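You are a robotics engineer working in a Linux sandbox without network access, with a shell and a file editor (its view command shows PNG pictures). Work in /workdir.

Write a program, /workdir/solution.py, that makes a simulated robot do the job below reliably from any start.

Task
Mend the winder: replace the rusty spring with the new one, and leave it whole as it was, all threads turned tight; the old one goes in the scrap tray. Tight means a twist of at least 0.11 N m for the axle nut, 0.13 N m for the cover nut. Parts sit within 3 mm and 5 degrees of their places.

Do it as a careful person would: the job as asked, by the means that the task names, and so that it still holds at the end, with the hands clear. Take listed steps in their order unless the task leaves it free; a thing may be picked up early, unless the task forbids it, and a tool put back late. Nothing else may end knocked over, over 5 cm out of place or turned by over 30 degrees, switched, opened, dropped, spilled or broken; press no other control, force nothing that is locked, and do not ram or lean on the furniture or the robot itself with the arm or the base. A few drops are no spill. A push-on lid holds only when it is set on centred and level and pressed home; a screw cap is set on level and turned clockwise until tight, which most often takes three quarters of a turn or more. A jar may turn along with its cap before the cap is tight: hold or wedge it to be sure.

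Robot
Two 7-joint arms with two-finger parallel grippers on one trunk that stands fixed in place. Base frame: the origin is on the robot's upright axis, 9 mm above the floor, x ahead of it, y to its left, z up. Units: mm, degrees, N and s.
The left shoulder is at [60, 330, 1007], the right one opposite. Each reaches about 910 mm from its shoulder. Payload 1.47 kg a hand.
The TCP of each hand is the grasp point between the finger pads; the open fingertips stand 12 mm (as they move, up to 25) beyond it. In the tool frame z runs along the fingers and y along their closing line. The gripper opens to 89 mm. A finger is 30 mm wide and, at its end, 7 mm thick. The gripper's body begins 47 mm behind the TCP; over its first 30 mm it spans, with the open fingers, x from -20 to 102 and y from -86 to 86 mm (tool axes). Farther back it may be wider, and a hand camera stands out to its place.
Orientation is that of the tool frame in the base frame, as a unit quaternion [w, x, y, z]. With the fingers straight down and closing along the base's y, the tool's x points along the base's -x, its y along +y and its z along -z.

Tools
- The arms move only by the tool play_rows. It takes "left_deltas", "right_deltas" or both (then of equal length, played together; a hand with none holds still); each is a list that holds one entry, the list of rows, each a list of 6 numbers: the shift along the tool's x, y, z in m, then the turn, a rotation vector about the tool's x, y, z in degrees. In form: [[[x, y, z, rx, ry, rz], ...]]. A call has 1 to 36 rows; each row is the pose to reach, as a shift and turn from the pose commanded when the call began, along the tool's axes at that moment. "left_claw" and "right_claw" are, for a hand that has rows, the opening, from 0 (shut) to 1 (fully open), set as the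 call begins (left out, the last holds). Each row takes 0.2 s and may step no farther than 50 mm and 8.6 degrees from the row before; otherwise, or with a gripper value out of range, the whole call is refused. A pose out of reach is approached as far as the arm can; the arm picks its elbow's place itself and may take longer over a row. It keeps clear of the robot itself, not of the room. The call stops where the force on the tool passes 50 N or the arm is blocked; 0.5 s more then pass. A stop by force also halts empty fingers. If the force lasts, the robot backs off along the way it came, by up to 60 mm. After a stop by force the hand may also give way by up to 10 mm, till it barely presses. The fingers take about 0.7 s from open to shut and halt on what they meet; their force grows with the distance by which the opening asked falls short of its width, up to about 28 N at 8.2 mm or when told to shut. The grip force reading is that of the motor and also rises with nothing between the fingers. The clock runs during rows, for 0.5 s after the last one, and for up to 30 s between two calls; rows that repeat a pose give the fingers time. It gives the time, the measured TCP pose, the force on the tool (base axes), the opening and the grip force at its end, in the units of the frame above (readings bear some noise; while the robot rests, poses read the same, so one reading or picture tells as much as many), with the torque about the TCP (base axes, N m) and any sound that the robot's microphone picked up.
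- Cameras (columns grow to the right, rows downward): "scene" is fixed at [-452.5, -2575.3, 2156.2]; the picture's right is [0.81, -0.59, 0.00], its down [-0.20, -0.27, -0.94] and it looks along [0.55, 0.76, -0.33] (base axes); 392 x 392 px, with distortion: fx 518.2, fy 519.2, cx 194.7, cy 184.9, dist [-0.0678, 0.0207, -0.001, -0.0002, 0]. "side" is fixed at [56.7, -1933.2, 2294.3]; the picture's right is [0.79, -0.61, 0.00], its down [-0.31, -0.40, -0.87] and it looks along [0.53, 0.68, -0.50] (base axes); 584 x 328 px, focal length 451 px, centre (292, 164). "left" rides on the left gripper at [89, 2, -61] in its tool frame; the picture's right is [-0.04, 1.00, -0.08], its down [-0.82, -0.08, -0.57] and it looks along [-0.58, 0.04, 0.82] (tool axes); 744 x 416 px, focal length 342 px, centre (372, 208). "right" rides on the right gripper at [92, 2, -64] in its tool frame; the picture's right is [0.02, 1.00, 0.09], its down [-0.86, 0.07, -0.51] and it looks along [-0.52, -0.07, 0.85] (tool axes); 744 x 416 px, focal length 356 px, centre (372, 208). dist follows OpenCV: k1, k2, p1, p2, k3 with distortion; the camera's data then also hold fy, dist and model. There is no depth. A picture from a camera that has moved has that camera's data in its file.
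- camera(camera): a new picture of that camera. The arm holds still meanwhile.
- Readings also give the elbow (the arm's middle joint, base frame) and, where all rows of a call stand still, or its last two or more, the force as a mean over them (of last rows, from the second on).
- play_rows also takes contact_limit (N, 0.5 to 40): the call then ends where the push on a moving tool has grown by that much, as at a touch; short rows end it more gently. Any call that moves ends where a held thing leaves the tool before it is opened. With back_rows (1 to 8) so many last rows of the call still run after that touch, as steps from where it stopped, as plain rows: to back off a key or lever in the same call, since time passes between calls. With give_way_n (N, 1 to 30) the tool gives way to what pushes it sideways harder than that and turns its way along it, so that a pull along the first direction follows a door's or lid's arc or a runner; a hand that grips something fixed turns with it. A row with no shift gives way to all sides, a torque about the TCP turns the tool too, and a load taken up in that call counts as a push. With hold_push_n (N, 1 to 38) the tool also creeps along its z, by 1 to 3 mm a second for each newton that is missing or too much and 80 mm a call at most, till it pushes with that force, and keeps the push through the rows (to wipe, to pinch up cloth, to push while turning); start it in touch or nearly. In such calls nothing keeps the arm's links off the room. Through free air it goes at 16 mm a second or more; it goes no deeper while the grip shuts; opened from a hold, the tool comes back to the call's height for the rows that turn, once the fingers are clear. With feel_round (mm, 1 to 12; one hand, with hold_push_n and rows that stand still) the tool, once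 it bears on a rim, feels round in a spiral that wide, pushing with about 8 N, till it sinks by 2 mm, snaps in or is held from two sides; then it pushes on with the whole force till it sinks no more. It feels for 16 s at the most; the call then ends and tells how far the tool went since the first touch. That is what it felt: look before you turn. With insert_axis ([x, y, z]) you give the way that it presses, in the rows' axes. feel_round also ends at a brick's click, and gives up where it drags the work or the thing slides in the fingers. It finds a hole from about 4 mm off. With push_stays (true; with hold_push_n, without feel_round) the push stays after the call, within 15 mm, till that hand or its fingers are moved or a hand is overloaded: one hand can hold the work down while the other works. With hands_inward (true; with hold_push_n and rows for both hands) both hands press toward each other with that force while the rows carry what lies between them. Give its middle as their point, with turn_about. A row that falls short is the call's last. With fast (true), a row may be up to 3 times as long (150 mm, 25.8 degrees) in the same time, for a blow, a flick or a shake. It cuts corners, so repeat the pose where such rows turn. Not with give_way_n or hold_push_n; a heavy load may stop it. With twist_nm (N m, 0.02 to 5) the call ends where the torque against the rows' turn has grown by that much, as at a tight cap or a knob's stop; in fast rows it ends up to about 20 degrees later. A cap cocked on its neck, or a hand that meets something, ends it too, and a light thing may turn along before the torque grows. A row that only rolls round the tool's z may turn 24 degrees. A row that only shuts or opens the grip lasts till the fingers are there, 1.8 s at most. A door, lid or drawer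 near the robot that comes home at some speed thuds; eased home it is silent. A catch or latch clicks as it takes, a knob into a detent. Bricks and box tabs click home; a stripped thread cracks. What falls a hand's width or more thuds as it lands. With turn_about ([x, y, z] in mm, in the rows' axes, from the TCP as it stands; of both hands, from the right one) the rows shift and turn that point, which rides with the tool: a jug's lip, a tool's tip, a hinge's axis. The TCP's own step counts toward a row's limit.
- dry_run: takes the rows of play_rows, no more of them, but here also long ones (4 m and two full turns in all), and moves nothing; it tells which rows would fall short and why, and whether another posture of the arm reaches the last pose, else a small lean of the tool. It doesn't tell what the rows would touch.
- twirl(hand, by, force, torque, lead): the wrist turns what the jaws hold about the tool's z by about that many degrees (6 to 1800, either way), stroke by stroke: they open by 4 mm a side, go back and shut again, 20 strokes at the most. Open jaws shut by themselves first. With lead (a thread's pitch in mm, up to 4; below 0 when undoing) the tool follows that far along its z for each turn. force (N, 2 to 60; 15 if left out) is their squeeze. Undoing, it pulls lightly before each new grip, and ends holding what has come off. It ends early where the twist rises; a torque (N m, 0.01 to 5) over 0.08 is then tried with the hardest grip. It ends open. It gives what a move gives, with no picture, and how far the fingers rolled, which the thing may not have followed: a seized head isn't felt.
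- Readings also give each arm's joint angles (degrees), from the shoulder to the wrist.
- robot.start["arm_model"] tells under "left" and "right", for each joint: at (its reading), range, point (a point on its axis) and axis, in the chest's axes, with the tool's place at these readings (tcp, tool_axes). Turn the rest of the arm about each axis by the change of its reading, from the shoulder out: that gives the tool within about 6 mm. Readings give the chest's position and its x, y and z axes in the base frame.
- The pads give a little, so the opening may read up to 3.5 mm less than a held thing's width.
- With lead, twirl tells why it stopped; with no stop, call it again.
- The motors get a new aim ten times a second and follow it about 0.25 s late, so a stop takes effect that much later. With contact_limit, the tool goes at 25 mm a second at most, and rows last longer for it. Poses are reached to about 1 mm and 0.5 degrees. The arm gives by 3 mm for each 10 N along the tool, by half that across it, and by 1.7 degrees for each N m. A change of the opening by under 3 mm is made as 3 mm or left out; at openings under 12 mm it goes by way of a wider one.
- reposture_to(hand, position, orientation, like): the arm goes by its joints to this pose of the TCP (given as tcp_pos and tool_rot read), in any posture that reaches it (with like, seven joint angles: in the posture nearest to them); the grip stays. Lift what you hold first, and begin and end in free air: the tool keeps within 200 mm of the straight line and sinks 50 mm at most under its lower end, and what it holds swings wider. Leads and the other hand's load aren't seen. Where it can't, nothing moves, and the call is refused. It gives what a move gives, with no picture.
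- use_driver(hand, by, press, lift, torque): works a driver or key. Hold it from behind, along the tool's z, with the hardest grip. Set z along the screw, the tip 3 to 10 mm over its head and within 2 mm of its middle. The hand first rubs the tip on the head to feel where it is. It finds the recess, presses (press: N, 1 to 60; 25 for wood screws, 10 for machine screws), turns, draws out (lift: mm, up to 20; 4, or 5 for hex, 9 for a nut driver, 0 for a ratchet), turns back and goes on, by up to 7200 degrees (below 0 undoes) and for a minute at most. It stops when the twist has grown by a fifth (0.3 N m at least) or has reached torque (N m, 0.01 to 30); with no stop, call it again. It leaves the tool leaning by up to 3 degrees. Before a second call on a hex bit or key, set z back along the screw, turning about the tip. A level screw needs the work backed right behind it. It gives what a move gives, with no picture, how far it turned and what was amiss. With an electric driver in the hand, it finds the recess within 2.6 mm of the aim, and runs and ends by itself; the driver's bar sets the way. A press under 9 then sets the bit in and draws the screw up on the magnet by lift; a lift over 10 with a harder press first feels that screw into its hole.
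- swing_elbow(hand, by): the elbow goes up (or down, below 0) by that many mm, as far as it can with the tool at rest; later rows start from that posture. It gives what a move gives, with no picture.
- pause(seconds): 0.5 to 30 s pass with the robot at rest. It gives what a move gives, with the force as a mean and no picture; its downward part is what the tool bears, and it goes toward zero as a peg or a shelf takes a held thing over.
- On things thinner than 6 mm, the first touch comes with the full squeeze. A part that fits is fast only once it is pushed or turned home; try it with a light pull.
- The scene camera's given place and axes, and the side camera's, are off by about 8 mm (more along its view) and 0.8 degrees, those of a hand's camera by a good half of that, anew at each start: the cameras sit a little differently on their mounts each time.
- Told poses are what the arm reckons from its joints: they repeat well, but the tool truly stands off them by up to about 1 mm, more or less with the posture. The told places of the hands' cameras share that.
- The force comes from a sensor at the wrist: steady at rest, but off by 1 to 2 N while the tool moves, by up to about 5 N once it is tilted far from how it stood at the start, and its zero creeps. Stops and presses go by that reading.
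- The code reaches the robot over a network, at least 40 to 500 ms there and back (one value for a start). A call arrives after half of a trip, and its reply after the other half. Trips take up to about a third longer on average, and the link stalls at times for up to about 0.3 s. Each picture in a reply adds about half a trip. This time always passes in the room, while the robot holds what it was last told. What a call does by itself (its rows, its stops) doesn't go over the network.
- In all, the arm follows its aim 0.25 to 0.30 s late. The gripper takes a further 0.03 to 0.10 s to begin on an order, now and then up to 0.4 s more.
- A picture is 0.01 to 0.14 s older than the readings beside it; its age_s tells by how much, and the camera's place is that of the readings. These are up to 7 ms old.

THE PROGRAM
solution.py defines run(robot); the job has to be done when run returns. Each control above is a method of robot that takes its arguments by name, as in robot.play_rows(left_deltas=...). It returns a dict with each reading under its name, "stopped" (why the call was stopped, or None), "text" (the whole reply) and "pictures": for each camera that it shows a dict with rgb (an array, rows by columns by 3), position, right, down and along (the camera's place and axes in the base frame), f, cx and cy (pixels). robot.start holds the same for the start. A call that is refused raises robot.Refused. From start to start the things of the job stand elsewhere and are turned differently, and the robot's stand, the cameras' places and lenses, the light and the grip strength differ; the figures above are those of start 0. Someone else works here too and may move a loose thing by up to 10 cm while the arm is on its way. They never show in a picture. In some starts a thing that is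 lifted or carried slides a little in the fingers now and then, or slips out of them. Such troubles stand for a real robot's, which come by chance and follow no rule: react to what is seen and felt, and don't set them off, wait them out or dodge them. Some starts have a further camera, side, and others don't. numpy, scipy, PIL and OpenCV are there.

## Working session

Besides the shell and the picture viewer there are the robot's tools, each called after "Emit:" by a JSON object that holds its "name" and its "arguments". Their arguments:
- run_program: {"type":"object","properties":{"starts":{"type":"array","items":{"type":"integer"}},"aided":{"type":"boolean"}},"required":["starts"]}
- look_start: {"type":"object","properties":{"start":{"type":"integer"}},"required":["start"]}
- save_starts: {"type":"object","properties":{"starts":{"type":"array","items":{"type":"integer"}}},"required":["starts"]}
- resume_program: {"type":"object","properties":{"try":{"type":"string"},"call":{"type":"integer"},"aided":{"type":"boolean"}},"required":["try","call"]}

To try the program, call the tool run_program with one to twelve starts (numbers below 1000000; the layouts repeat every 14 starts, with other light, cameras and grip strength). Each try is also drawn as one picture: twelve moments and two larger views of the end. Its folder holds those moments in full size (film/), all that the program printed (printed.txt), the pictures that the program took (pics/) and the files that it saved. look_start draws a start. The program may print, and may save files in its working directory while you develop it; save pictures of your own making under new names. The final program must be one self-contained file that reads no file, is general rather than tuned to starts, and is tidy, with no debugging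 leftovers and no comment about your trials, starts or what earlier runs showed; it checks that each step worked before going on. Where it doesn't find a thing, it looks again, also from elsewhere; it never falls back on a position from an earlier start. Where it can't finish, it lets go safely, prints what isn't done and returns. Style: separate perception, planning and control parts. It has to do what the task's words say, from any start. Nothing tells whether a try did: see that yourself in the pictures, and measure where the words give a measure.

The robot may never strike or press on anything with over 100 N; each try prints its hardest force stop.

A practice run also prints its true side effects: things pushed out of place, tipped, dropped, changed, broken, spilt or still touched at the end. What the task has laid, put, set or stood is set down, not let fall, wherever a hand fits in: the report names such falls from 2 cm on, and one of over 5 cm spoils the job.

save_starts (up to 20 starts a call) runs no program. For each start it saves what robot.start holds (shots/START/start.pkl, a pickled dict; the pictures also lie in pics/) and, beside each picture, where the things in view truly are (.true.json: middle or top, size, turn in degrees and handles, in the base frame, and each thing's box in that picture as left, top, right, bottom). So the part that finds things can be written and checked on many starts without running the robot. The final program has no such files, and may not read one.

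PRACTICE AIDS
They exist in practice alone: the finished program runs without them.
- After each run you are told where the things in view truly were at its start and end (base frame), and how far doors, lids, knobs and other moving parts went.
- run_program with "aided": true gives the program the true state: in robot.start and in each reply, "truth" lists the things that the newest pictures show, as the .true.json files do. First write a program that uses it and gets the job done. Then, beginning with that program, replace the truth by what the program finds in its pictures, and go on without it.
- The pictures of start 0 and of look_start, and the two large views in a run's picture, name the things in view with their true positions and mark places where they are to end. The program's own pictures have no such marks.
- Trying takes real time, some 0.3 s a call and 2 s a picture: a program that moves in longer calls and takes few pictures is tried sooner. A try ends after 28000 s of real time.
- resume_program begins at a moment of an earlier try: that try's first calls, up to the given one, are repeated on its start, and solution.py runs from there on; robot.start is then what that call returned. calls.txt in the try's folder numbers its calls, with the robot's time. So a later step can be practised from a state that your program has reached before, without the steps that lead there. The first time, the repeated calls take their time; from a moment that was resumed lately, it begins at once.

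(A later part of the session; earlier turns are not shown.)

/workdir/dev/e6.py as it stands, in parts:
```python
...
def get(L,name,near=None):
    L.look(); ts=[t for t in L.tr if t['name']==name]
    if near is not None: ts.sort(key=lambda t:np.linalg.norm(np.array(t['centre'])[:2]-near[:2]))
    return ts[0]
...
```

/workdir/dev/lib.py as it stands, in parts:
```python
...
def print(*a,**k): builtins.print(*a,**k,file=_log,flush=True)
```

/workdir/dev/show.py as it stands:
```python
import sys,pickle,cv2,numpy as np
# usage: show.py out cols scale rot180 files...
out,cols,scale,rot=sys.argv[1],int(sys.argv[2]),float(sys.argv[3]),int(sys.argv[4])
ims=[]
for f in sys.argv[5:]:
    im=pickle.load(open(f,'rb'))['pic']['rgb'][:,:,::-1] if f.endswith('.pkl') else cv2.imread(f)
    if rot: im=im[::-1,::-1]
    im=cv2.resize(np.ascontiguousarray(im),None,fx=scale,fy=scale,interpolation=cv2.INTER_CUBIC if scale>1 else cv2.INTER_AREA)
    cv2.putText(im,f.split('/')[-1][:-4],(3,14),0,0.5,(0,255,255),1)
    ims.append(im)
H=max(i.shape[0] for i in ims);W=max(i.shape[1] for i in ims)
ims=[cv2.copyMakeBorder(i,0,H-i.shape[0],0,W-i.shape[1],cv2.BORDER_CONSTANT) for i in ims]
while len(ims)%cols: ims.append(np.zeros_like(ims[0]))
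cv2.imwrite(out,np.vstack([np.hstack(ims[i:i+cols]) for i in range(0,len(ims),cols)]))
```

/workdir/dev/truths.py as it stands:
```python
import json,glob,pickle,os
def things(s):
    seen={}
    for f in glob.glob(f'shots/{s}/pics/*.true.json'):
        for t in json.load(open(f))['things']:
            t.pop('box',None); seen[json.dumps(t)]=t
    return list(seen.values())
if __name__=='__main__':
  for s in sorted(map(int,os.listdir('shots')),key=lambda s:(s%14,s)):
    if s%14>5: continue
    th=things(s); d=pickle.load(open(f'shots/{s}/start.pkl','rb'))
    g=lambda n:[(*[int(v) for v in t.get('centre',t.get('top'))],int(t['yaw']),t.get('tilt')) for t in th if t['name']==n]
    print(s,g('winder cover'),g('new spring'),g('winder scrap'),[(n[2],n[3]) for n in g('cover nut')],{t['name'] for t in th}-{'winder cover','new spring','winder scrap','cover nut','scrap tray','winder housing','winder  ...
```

View /workdir/view/a.png

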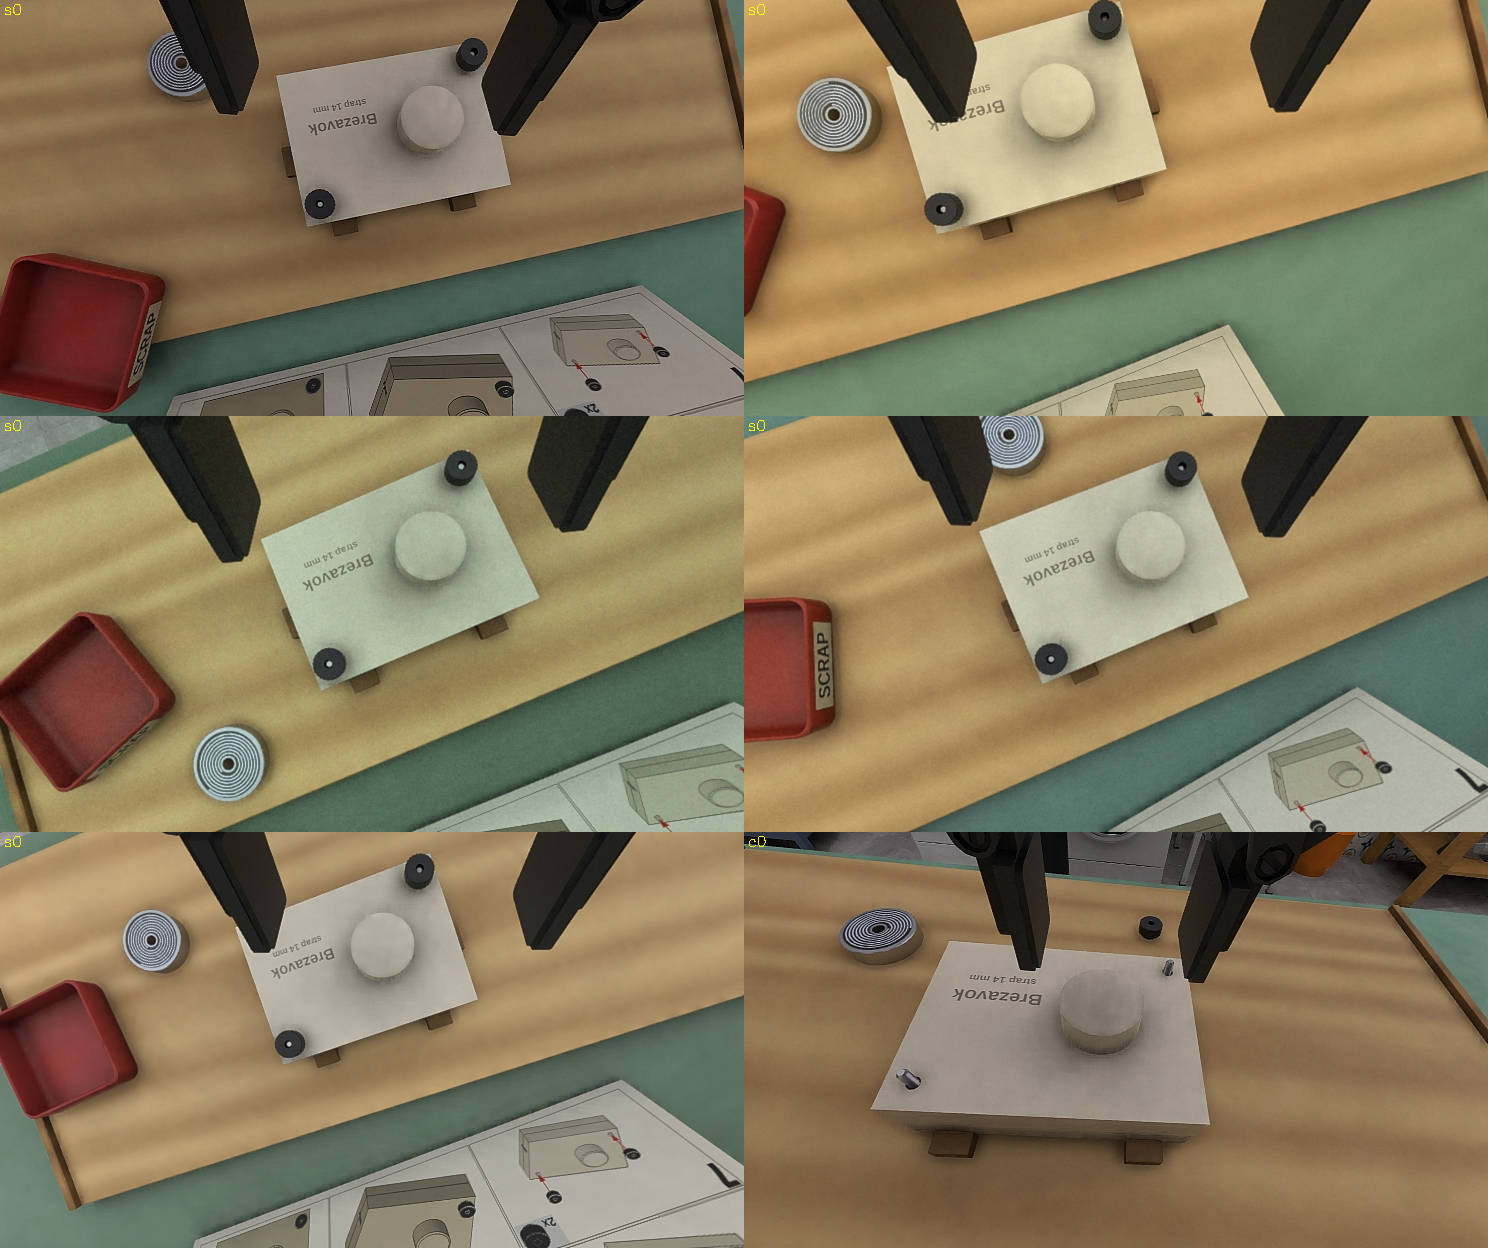

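View /workdir/view/b.png

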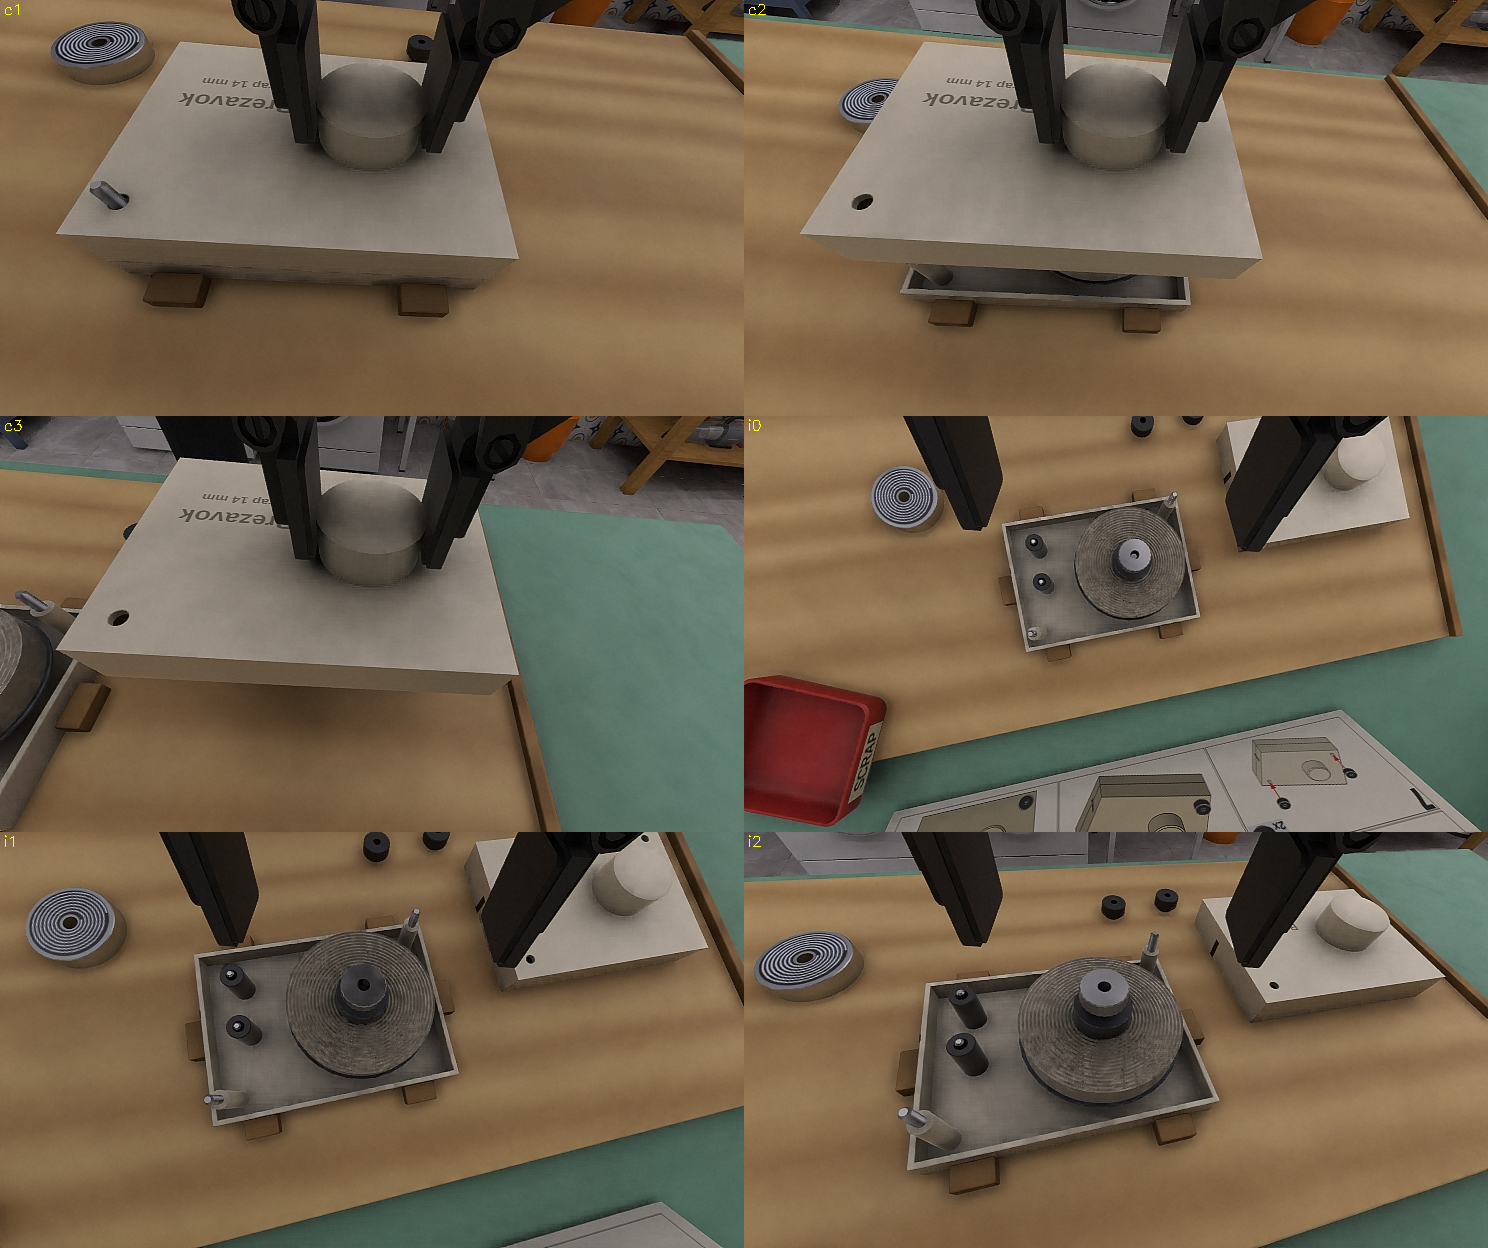

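```bash
cd /workdir; cat > /tmp/a.py <<'E'
import sys; sys.path.insert(0,'dev')
from truths import things
import os,collections
S=collections.defaultdict(set)
for s in sorted(map(int,os.listdir('shots'))):
    for t in things(s):
        S[t['name']].add((tuple(round(v) for v in t['size']),t.get('tilt')))
for k,v in S.items(): print(k,sorted(v,key=str)[:8],len(v))
E
python /tmp/a.py; cat > /tmp/b.py <<'E'
import pickle,cv2,numpy as np
ims=[]
for f,(x0,x1) in [('runs/008_start13/s0.pkl',(80,260)),('runs/008_start13/s0.pkl',(490,670)),('runs/008_start3/s0.pkl',(130,310)),('runs/008_start3/s0.pkl',(470,650))]:
    im=pickle.load(open(f,'rb'))['pic']['rgb'][::-1,::-1,::-1][:150,x0:x1]
    im=(255*(im/255.)**0.55).astype(np.uint8)
    ims.append(cv2.resize(im,None,fx=4,fy=4,interpolation=cv2.INTER_CUBIC))
cv2.imwrite('view/a.png',np.vstack([np.hstack(ims[:2]),np.hstack(ims[2:])]))
E
python /tmp/b.py; python dev/show.py view/b.png 3 0.66 0 shots/{0,1,2,5,7,10}/pics/000_left.png shots/{0,1,2,5,7,10}/pics/000_right.png
```

```text
new spring [((52, 49, 12), 0)] 1
winder cover [((150, 108, 43), 0)] 1
cover nut [((20, 20, 12), 0)] 1
winder scrap [((89, 89), None)] 1
winder work board [((660, 320, 24), 0)] 1
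winder housing [((150, 108, 50), 0)] 1
scrap tray [((95, 95, 24), 0)] 1
```

View /workdir/view/a.png

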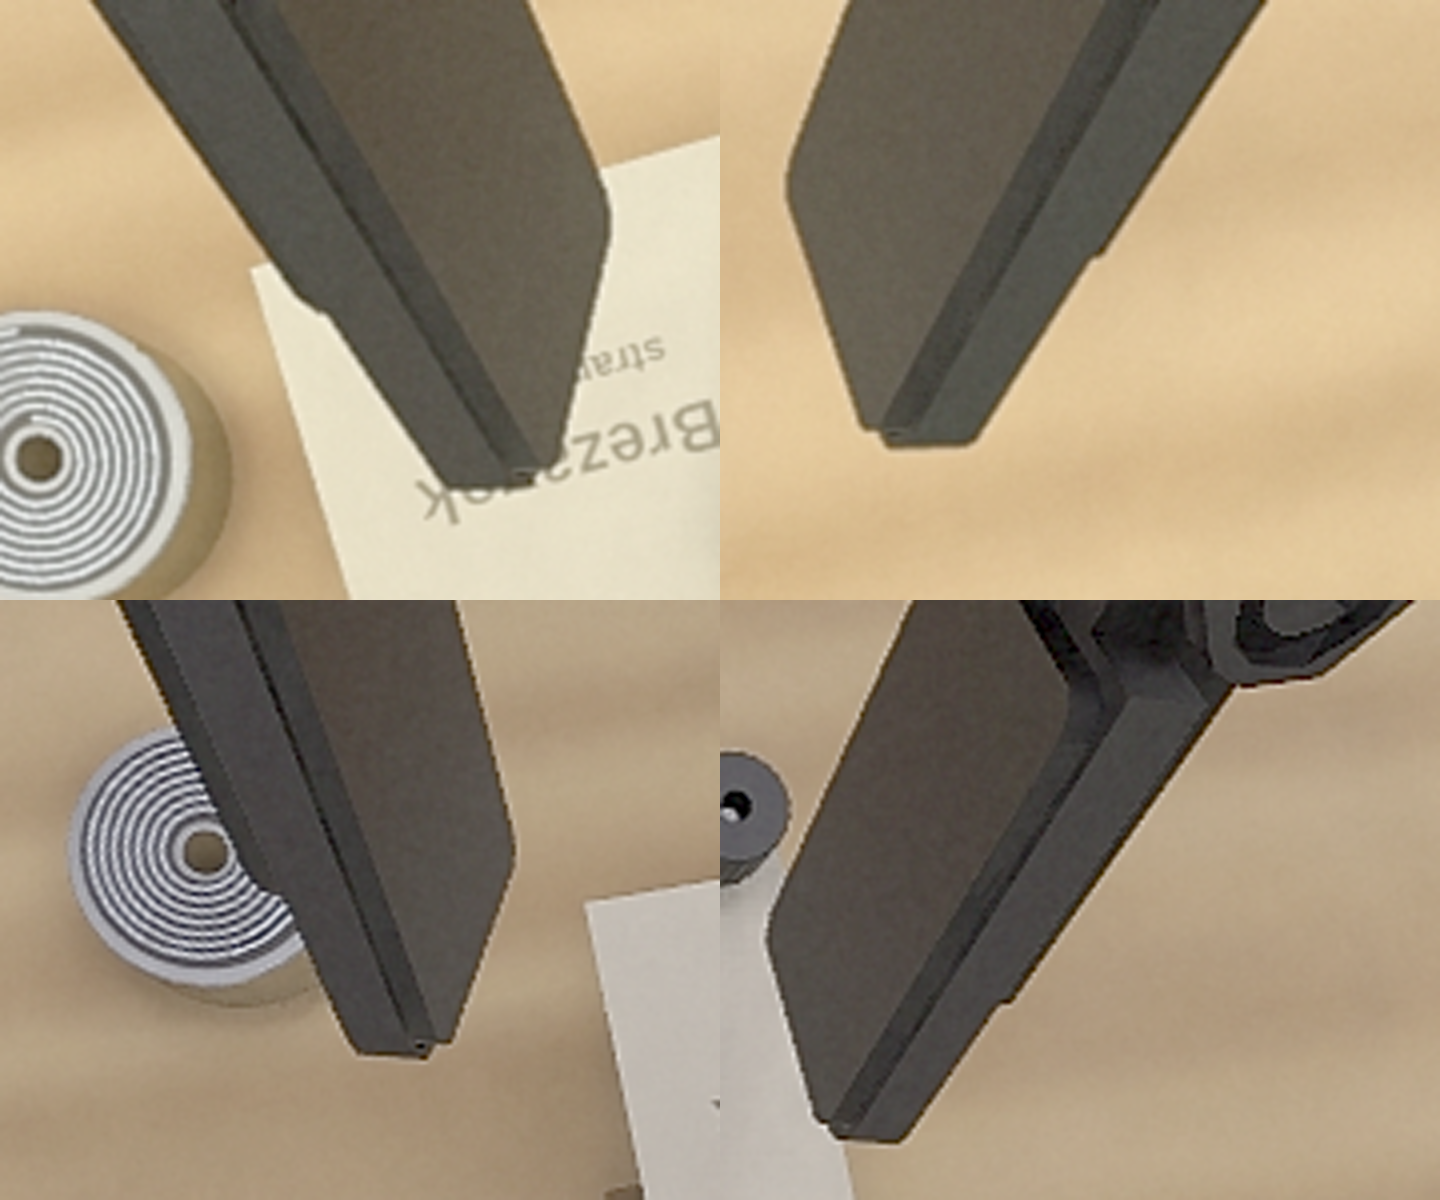

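View /workdir/view/b.png

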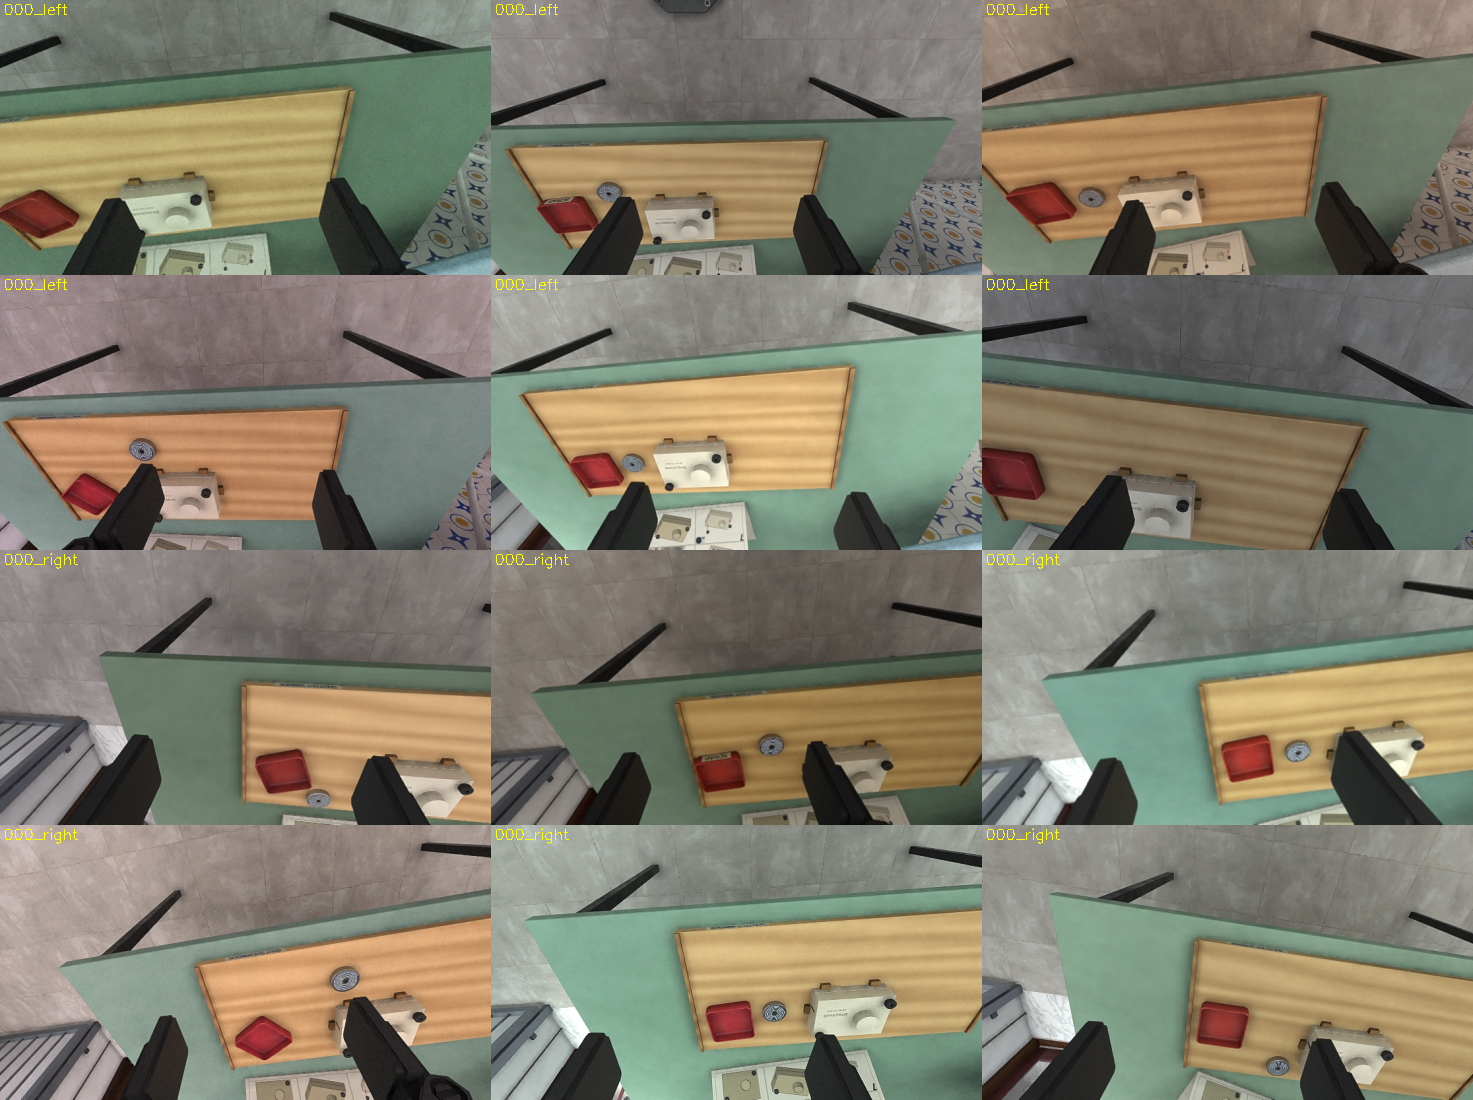

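```bash
cd /workdir; python dev/show.py view/a.png 2 1 1 runs/010_start3/{k0,k2,r0,r2,o0,o1,o3,k4}.pkl; python - <<'E'
import pickle
d=pickle.load(open('/workdir/runs/010_start3/o1.pkl','rb'))
print({k:v for k,v in d['pic'].items() if k!='rgb'})
for t in d['truth']: print({k:v for k,v in t.items() if k!='box'})
E
```

```text
{'position': array([820.1, 156.7, 923.7]), 'right': array([-0.0772, -0.9934, -0.0852]), 'down': array([-0.8491,  0.0207,  0.5278]), 'along': array([-0.5225,  0.1131, -0.8452]), 'f': 295.0, 'cx': 372.0, 'cy': 208.0, 'age_s': 0.046}
{'name': 'new spring', 'centre': [640.0, 1.0, 759.0], 'size': [52.0, 49.0, 12.0], 'yaw': 97.0, 'tilt': 0, 'foot_top_z': [753.0, 765.0]}
{'name': 'strap reel', 'centre': [600.0, 90.0, 766.0], 'size': [92.0, 92.0, 26.0], 'yaw': -94.0, 'tilt': 0, 'foot_top_z': [753.0, 779.0]}
{'name': 'guide roller', 'centre': [703.0, 98.0, 769.0], 'size': [14.0, 14.0, 24.0], 'yaw': -84.0, 'tilt': 0, 'foot_top_z': [757.0, 781.0]}
{'name': 'guide roller', 'centre': [735.0, 96.0, 769.0], 'size': [14.0, 14.0, 24.0], 'yaw': -70.0, 'tilt': 0, 'foot_top_z': [757.0, 781.0]}
{'name': 'winder cover', 'centre': [692.0, 351.0, 774.0], 'size': [150.0, 108.0, 43.0], 'yaw': -93.0, 'tilt': 0, 'foot_top_z': [753.0, 796.0]}
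{'name': 'axle nut', 'centre': [606.0, 169.0, 758.0], 'size': [24.0, 24.0, 11.0], 'yaw': 108.0, 'tilt': 0, 'foot_top_z': [753.0, 764.0]}
{'name': 'cover nut', 'centre': [610.0, 260.0, 759.0], 'size': [20.0, 20.0, 12.0], 'yaw': 21.0, 'tilt': 0, 'foot_top_z': [753.0, 765.0]}
{'name': 'cover nut', 'centre': [613.0, 211.0, 759.0], 'size': [20.0, 20.0, 12.0], 'yaw': -80.0, 'tilt': 0, 'foot_top_z': [753.0, 765.0]}
{'name': 'rusty spring', 'centre': [736.0, 168.0, 763.0], 'size': [52.0, 49.0, 12.0], 'yaw': -92.0, 'tilt': 0, 'foot_top_z': [757.0, 769.0]}
{'name': 'winder scrap', 'top': [819.0, -114.0, 757.0], 'size': [89.0, 89.0], 'yaw': 152.0}
{'name': 'winder housing', 'centre': [736.0, 146.0, 778.0], 'size': [150.0, 108.0, 50.0], 'yaw': -92.0, 'tilt': 0, 'foot_top_z': [753.0, 803.0]}
{'name': 'winder work board', 'centre': [696.0, 147.0, 750.0], 'size': [660.0, 320.0, 24.0], 'yaw': -92.0, 'tilt': 0, 'foot_top_z': [738.0, 762.0]}
{'name': 'shutter winder leaflet', 'centre': [1000.0, 130.0, 870.0], 'size': [420.0, 193.0, 265.0], 'yaw': -92.0, 'tilt': 0, 'foot_top_z': [738.0, 1003.0]}
{'name': 'scrap tray', 'centre': [819.0, -114.0, 765.0], 'size': [95.0, 95.0, 24.0], 'yaw': 152.0, 'tilt': 0, 'foot_top_z': [753.0, 777.0]}
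```

View /workdir/view/a.png

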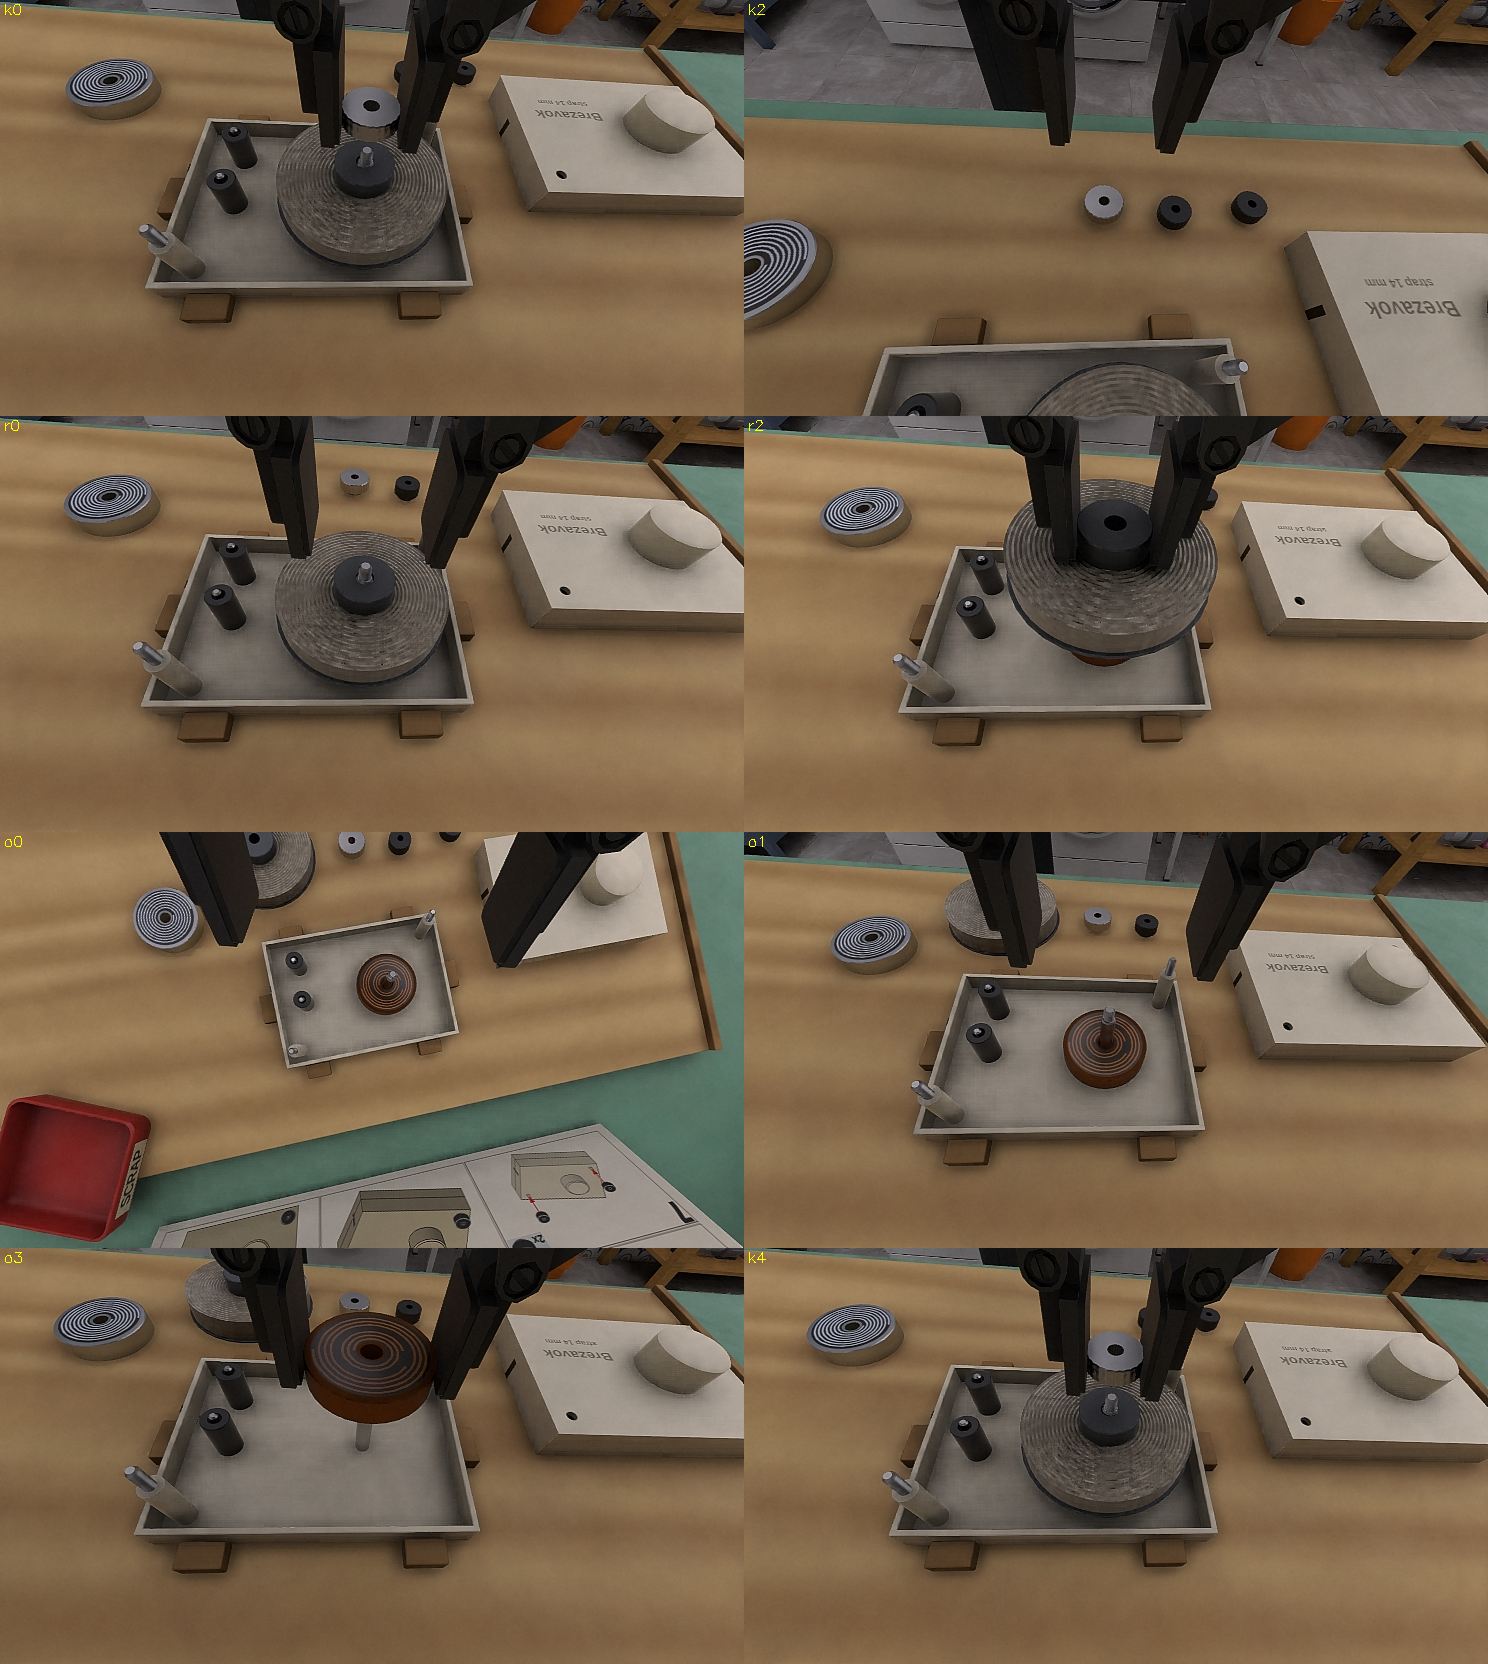

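```bash
mkdir -p /workdir/src; cd /workdir; cat > dev/core0.py <<'E'
import math, numpy as np, cv2, pickle
from scipy.optimize import least_squares
from scipy.spatial.transform import Rotation
def rotvec(v): return cv2.Rodrigues(np.radians(np.asarray(v,float)))[0]
def quat_R(q): return Rotation.from_quat([q[1],q[2],q[3],q[0]]).as_matrix()
class View:
    def __init__(s,pic):
        s.rgb=pic['rgb']; s.img=cv2.GaussianBlur(np.sqrt(s.rgb.astype(np.float32)*255),(0,0),0.6)
        s.pos=np.array(pic['position'],float); s.R=np.array([pic['right'],pic['down'],pic['along']],float).T
        s.f=pic['f']; s.c=np.array([pic['cx'],pic['cy']])-0.5
    def project(s,P,m=np.zeros(6)):
        q=(P-s.pos-s.R@m[:3])@(s.R@rotvec(m[3:]))
        return q[...,:2]/q[...,2:]*s.f+s.c
def seg(a,b,n):
    a,b=np.array(a,float),np.array(b,float); t=np.linspace(0,1,n)[:,None]
    return a+(b-a)*t,np.tile((b-a)/np.linalg.norm(b-a),(n,1))
def search(v,p,n,reach,sign):
    t=np.arange(-reach-1,reach+1.01,0.5)
    tang=n[:,::-1]*[1,-1]
    prof=0
    for k in (-1,0,1):
        g=(p[:,None]+t[None,:,None]*n[:,None]+k*tang[:,None]).astype(np.float32)
        prof=prof+cv2.remap(v.img,g[...,0],g[...,1],cv2.INTER_LINEAR,borderMode=cv2.BORDER_REPLICATE)/3
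    d=prof[:,2:]-prof[:,:-2]; t=t[1:-1]
    g=np.maximum(d.mean(2)*sign,0)
    i=np.clip(np.argmax(g,1),1,len(t)-2); r=np.arange(len(p))
    a,b,c=g[r,i-1],g[r,i],g[r,i+1]
    off=t[i]+0.25*np.clip((a-c)/np.minimum(a-2*b+c,-1e-6),-2,2)
    h,w=v.img.shape[:2]; q=p+off[:,None]*n
    ok=(b>6)&(q[:,0]>3)&(q[:,0]<w-4)&(q[:,1]>3)&(q[:,1]<h-4)
    return q,ok
E
cat > dev/learn_finger.py <<'E'
import sys,glob,os; sys.path.insert(0,'dev')
from core0 import *
# params: a1 (pad half width), e (pad short), a2 (body half width), t (thick), d1
def model(g,k,zt=12.5):
    a1,e,a2,t,d1,dx,dy=k
    P=[];T=[];I=[]
    for s in (1,-1):
        y=s*(g/2+d1)
        for a,b,n in (((-a1,y,zt-34),(-a1,y,zt-4),16),((-12,y,zt-e),(12,y,zt-e),14),((a2,s*(g/2+2.8),zt),(a2,s*(g/2+t-1.2),zt),5),((a2,s*(g/2+t),zt-16),(a2,s*(g/2+t),zt-2),10)):
            p,d=seg(a,b,n);P.append(p);T.append(d);I.append(np.tile([0,s*(g/2+3),zt-15],(n,1)))
    return np.vstack(P)+[dx,dy,0],np.vstack(T),np.vstack(I)
data=[]
for s in sorted(os.listdir('shots'),key=int):
    st=pickle.load(open(f'shots/{s}/start.pkl','rb'))
    for h in ('left','right'):
        v=View(st['pictures'][h]); p=np.array(st[h+'_tcp_pos']); R=quat_R(st[h+'_tool_rot'])
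        v.pos=R.T@(v.pos-p); v.R=R.T@v.R
        data.append([f'{s}{h[0]}',v,st[h+'_finger_gap'],np.zeros(6)])
SIG=np.array([2.5,2.5,2.5,.3,.3,.3])
def corr(v,g,k,m,reach):
    P,T,I=model(g,k); p=v.project(P,m); t=v.project(P+T*.5,m)-p; t/=np.linalg.norm(t,axis=1)[:,None]; n=t[:,::-1]*[1,-1]
    n*=np.sign(((p-v.project(I,m))*n).sum(1))[:,None]
    q,ok=search(v,p,n,reach,1); return q,n,ok
def fit(v,g,k,m,reaches):
    for reach in reaches:
        q,n,ok=corr(v,g,k,m,reach); P=model(g,k)[0]; sc=max(.3,reach/6)
        def f(m):
            r=((v.project(P,m)-q)*n).sum(1)[ok]/sc
            return np.r_[np.sign(r)*np.sqrt(np.log1p(r*r)),m/SIG]
        m=least_squares(f,m).x
    r=((v.project(P,m)-q)*n).sum(1)
    return m,q,n,ok&(abs(r)<1.0),r
k=np.array([15,0.7,15,7,0,0,0.])
for it in range(5):
    C=[]
    for d in data:
        m,q,n,ok,r=fit(d[1],d[2],k,d[3] if it else np.zeros(6),(24,16,10,6,4,3) if it<2 else (4,3)); d[3]=m; C.append((q,n,ok,r))
    good=[i for i,c in enumerate(C) if c[2].mean()>(0.6 if it<1 else 0.8)]
    # schur step on k
    H=np.zeros((5,5));b=np.zeros(5)
    for i in good:
        _,v,g,m=data[i]; q,n,ok,_=C[i]
        def f(x):
            kk=k.copy(); kk[:5]=x[6:]
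            return np.r_[((v.project(model(g,kk)[0],x[:6])-q)*n).sum(1)[ok]/.3,x[:6]/SIG]
        x=np.r_[m,k[:5]]; r=f(x); J=np.array([(f(x+e*1e-3)-r)/1e-3 for e in np.eye(11)]).T
        A=J.T@J; gr=J.T@r; S=A[6:,:6]@np.linalg.inv(A[:6,:6]); H+=A[6:,6:]-S@A[:6,6:]; b+=gr[6:]-S@gr[:6]
    H[4,4]+=1e6
    k[:5]-=np.linalg.solve(H,b)
    M=np.array([data[i][3] for i in good])
    print(it,len(good),k.round(2),'rms',np.sqrt(np.mean([np.mean(C[i][3][C[i][2]]**2) for i in good])).round(3),'mean',M.mean(0).round(2),'sd',M.std(0).round(2))
print([data[i][0] for i in range(len(data)) if i not in good])
R=np.array([np.where(C[i][2],C[i][3],np.nan) for i in good]); print(np.nanmean(R,0).round(1))
print(np.linalg.norm(M[:,:3],axis=1).round(1))
E
python dev/learn_finger.py
```

```text
0 57 [13.94  1.12 16.64  6.66 -0.    0.    0.  ] rms 0.208 mean [ 0.56  0.44  1.03 -0.    0.05  0.08] sd [2.52 2.86 5.21 0.19 0.2  0.28]
1 18 [14.41  0.85 16.3   6.51 -0.    0.    0.  ] rms 0.231 mean [ 0.91  0.26 -1.47  0.09  0.1   0.08] sd [3.1  2.53 3.81 0.25 0.21 0.27]
2 19 [14.58  0.75 16.12  6.53 -0.    0.    0.  ] rms 0.229 mean [ 1.05  0.3  -1.07  0.03  0.1   0.08] sd [3.08 2.54 3.77 0.25 0.2  0.26]
3 19 [14.58  0.72 16.11  6.53 -0.    0.    0.  ] rms 0.231 mean [ 1.04  0.38 -0.89  0.03  0.1   0.08] sd [3.07 2.53 3.77 0.25 0.2  0.27]
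4 19 [14.58  0.71 16.11  6.52 -0.    0.    0.  ] rms 0.233 mean [ 1.04  0.35 -0.87  0.02  0.1   0.08] sd [3.06 2.52 3.77 0.25 0.21 0.26]
['0l', '0r', '1l', '1r', '2l', '2r', '3l', '3r', '4l', '4r', '5l', '6l', '6r', '7l', '7r', '8r', '9l', '9r', '10l', '10r', '11l', '11r', '12l', '12r', '13l', '13r', '14r', '15r', '16r', '17l', '17r', '18r', '19l', '28r', '32r', '33l', '33r', '42l', '43l', '44l', '44r', '45r', '56l', '56r', '57l', '57r', '70l', '70r', '71r']
[-0.  -0.   0.   0.   0.   0.   0.   0.   0.   0.1  0.1  0.1  0.   0.
  0.1  0.1  0.1  0.  -0.  -0.  -0.  -0.  -0.  -0.  -0.1 -0.1 -0.1 -0.1
 -0.1 -0.   nan  nan  nan  nan  nan -0.1 -0.1 -0.1 -0.1 -0.1 -0.1 -0.1
 -0.1 -0.   0.7 -0.  -0.2 -0.   0.1 -0.   0.  -0.   0.  -0.   0.1  0.1
  0.   0.1  0.1  0.1  0.1  0.1 -0.  -0.  -0.  -0.   0.   0.  -0.  -0.
 -0.  -0.  -0.1 -0.1  0.  -0.  -0.1 -0.2  nan  nan -0.1 -0.  -0.  -0.
 -0.  -0.1 -0.   0.   0.   0.7]
[5.8 5.5 5.2 6.6 8.5 3.3 9.6 4.4 4.  7.6 5.5 3.3 2.2 2.  4.6 3.8 3.8 8.3
 5.8]/workdir/dev/learn_finger.py:53: RuntimeWarning: Mean of empty slice
  R=np.array([np.where(C[i][2],C[i][3],np.nan) for i in good]); print(np.nanmean(R,0).round(1))
```

```bash
cd /workdir; cat >> dev/learn_finger.py <<'E'
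ims=[]
for i in (0,3,8,15):
    _,v,g,m=data[i]; p=v.project(model(g,k)[0],m)
    for half in (p[:45],p[45:]):
        c=half[28].astype(int); x0,y0=c[0]-35,c[1]-20
        im=cv2.resize(np.ascontiguousarray(np.clip(v.img[y0:y0+60,x0:x0+70,::-1],0,255).astype(np.uint8)),None,fx=5,fy=5,interpolation=cv2.INTER_CUBIC)
        for q in half: cv2.circle(im,tuple(((q-[x0,y0]+.5)*5).astype(int)),2,(0,255,255),-1)
        ims.append(im)
cv2.imwrite('view/a.png',np.vstack([np.hstack(ims[:4]),np.hstack(ims[4:])]))
E
python dev/learn_finger.py >/dev/null 2>&1
```

```text
(no output)
```

View /workdir/view/a.png

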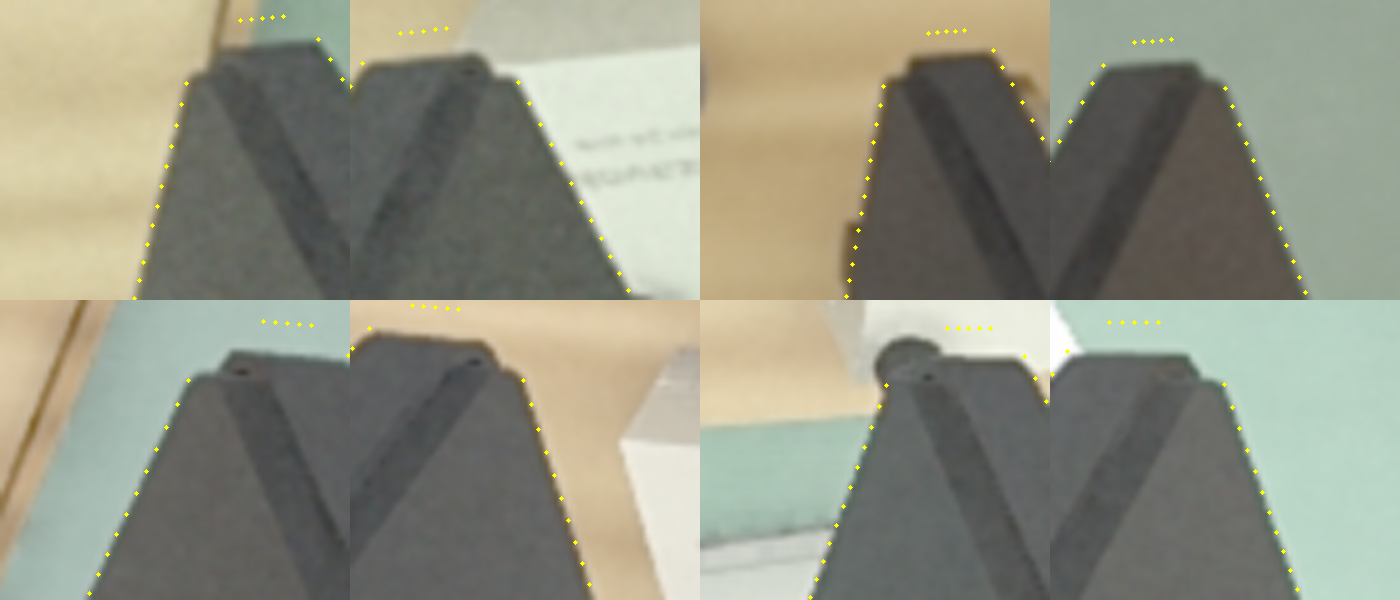

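```bash
cd /workdir; python - <<'E'
s=open('dev/learn_finger.py').read()
s=s.replace("a1,e,a2,t,d1,dx,dy=k","a1,e,a2,t,zb,dx,dy=k; d1=0")
s=s.replace("((a2,s*(g/2+2.8),zt),(a2,s*(g/2+t-1.2),zt),5),((a2,s*(g/2+t),zt-16),(a2,s*(g/2+t),zt-2),10)","((a2,s*(g/2+2.0),zt-zb),(a2,s*(g/2+t-1.2),zt-zb),5),((a2,s*(g/2+t),zt-18),(a2,s*(g/2+t),zt-4.5),10)")
s=s.replace("k=np.array([15,0.7,15,7,0,0,0.])","k=np.array([14.6,0.7,16,6.5,3,0,0.])").replace("    H[4,4]+=1e6\n","")
s=s.replace("SIG=np.array([2.5,2.5,2.5,.3,.3,.3])","SIG=np.array([2.8,2.8,3.8,.3,.3,.3])")
open('dev/learn_finger.py','w').write(s)
E
python dev/learn_finger.py 2>&1
```

```text
0 57 [13.98  1.01 16.69  6.6   2.65  0.    0.  ] rms 0.259 mean [0.59 0.5  0.67 0.08 0.06 0.08] sd [2.44 2.93 5.19 0.17 0.21 0.26]
1 46 [14.36  0.53 16.13  6.74  1.74  0.    0.  ] rms 0.23 mean [ 0.77 -0.08 -0.64  0.14  0.05  0.07] sd [2.53 2.91 4.94 0.19 0.22 0.29]
2 44 [14.3   0.54 16.23  6.72  1.8   0.    0.  ] rms 0.186 mean [ 0.64 -0.16 -0.02  0.07  0.04  0.08] sd [2.51 2.95 5.01 0.19 0.22 0.3 ]
3 44 [14.3   0.51 16.22  6.72  1.76  0.    0.  ] rms 0.188 mean [ 0.64 -0.19 -0.07  0.08  0.04  0.08] sd [2.51 2.94 5.01 0.19 0.22 0.3 ]
4 44 [14.3   0.51 16.22  6.72  1.76  0.    0.  ] rms 0.187 mean [ 0.64 -0.21 -0.05  0.08  0.04  0.08] sd [2.51 2.94 5.01 0.19 0.22 0.3 ]
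['0l', '0r', '1r', '2r', '6r', '7l', '7r', '8r', '9l', '9r', '10l', '10r', '11l', '11r', '13l', '14r', '15r', '33l', '33r', '43l', '44l', '45r', '56r', '70l']
[-0.  -0.   0.  -0.   0.  -0.  -0.  -0.  -0.1 -0.  -0.   0.  -0.   0.
  0.   0.1  0.1  0.   0.   0.   0.   0.  -0.  -0.  -0.  -0.  -0.  -0.
 -0.   0.   0.   0.   0.  -0.  -0.  -0.5 -0.1  0.   0.   0.   0.   0.
  0.1  0.1  0.  -0.  -0.2 -0.1 -0.  -0.  -0.  -0.  -0.  -0.   0.   0.
 -0.  -0.  -0.   0.   0.   0.1 -0.   0.   0.   0.   0.   0.   0.   0.
 -0.  -0.  -0.  -0.1  0.   0.   0.1  0.   0.  -0.  -0.4 -0.1  0.   0.
  0.   0.   0.1  0.1  0.1  0.1]
[ 4.3  2.   9.1  8.8 12.  10.3 10.6  6.   3.5  5.3 11.1  5.3  4.5  5.2
  6.7  8.7  8.   2.5  6.7  3.4  4.   8.   9.7  4.4  0.8  4.   7.6  5.6
  3.1  2.   2.   4.3  1.   3.6  3.7  3.4  1.8  8.3  7.3  2.3  8.  10.2
  5.8  2.7]
```

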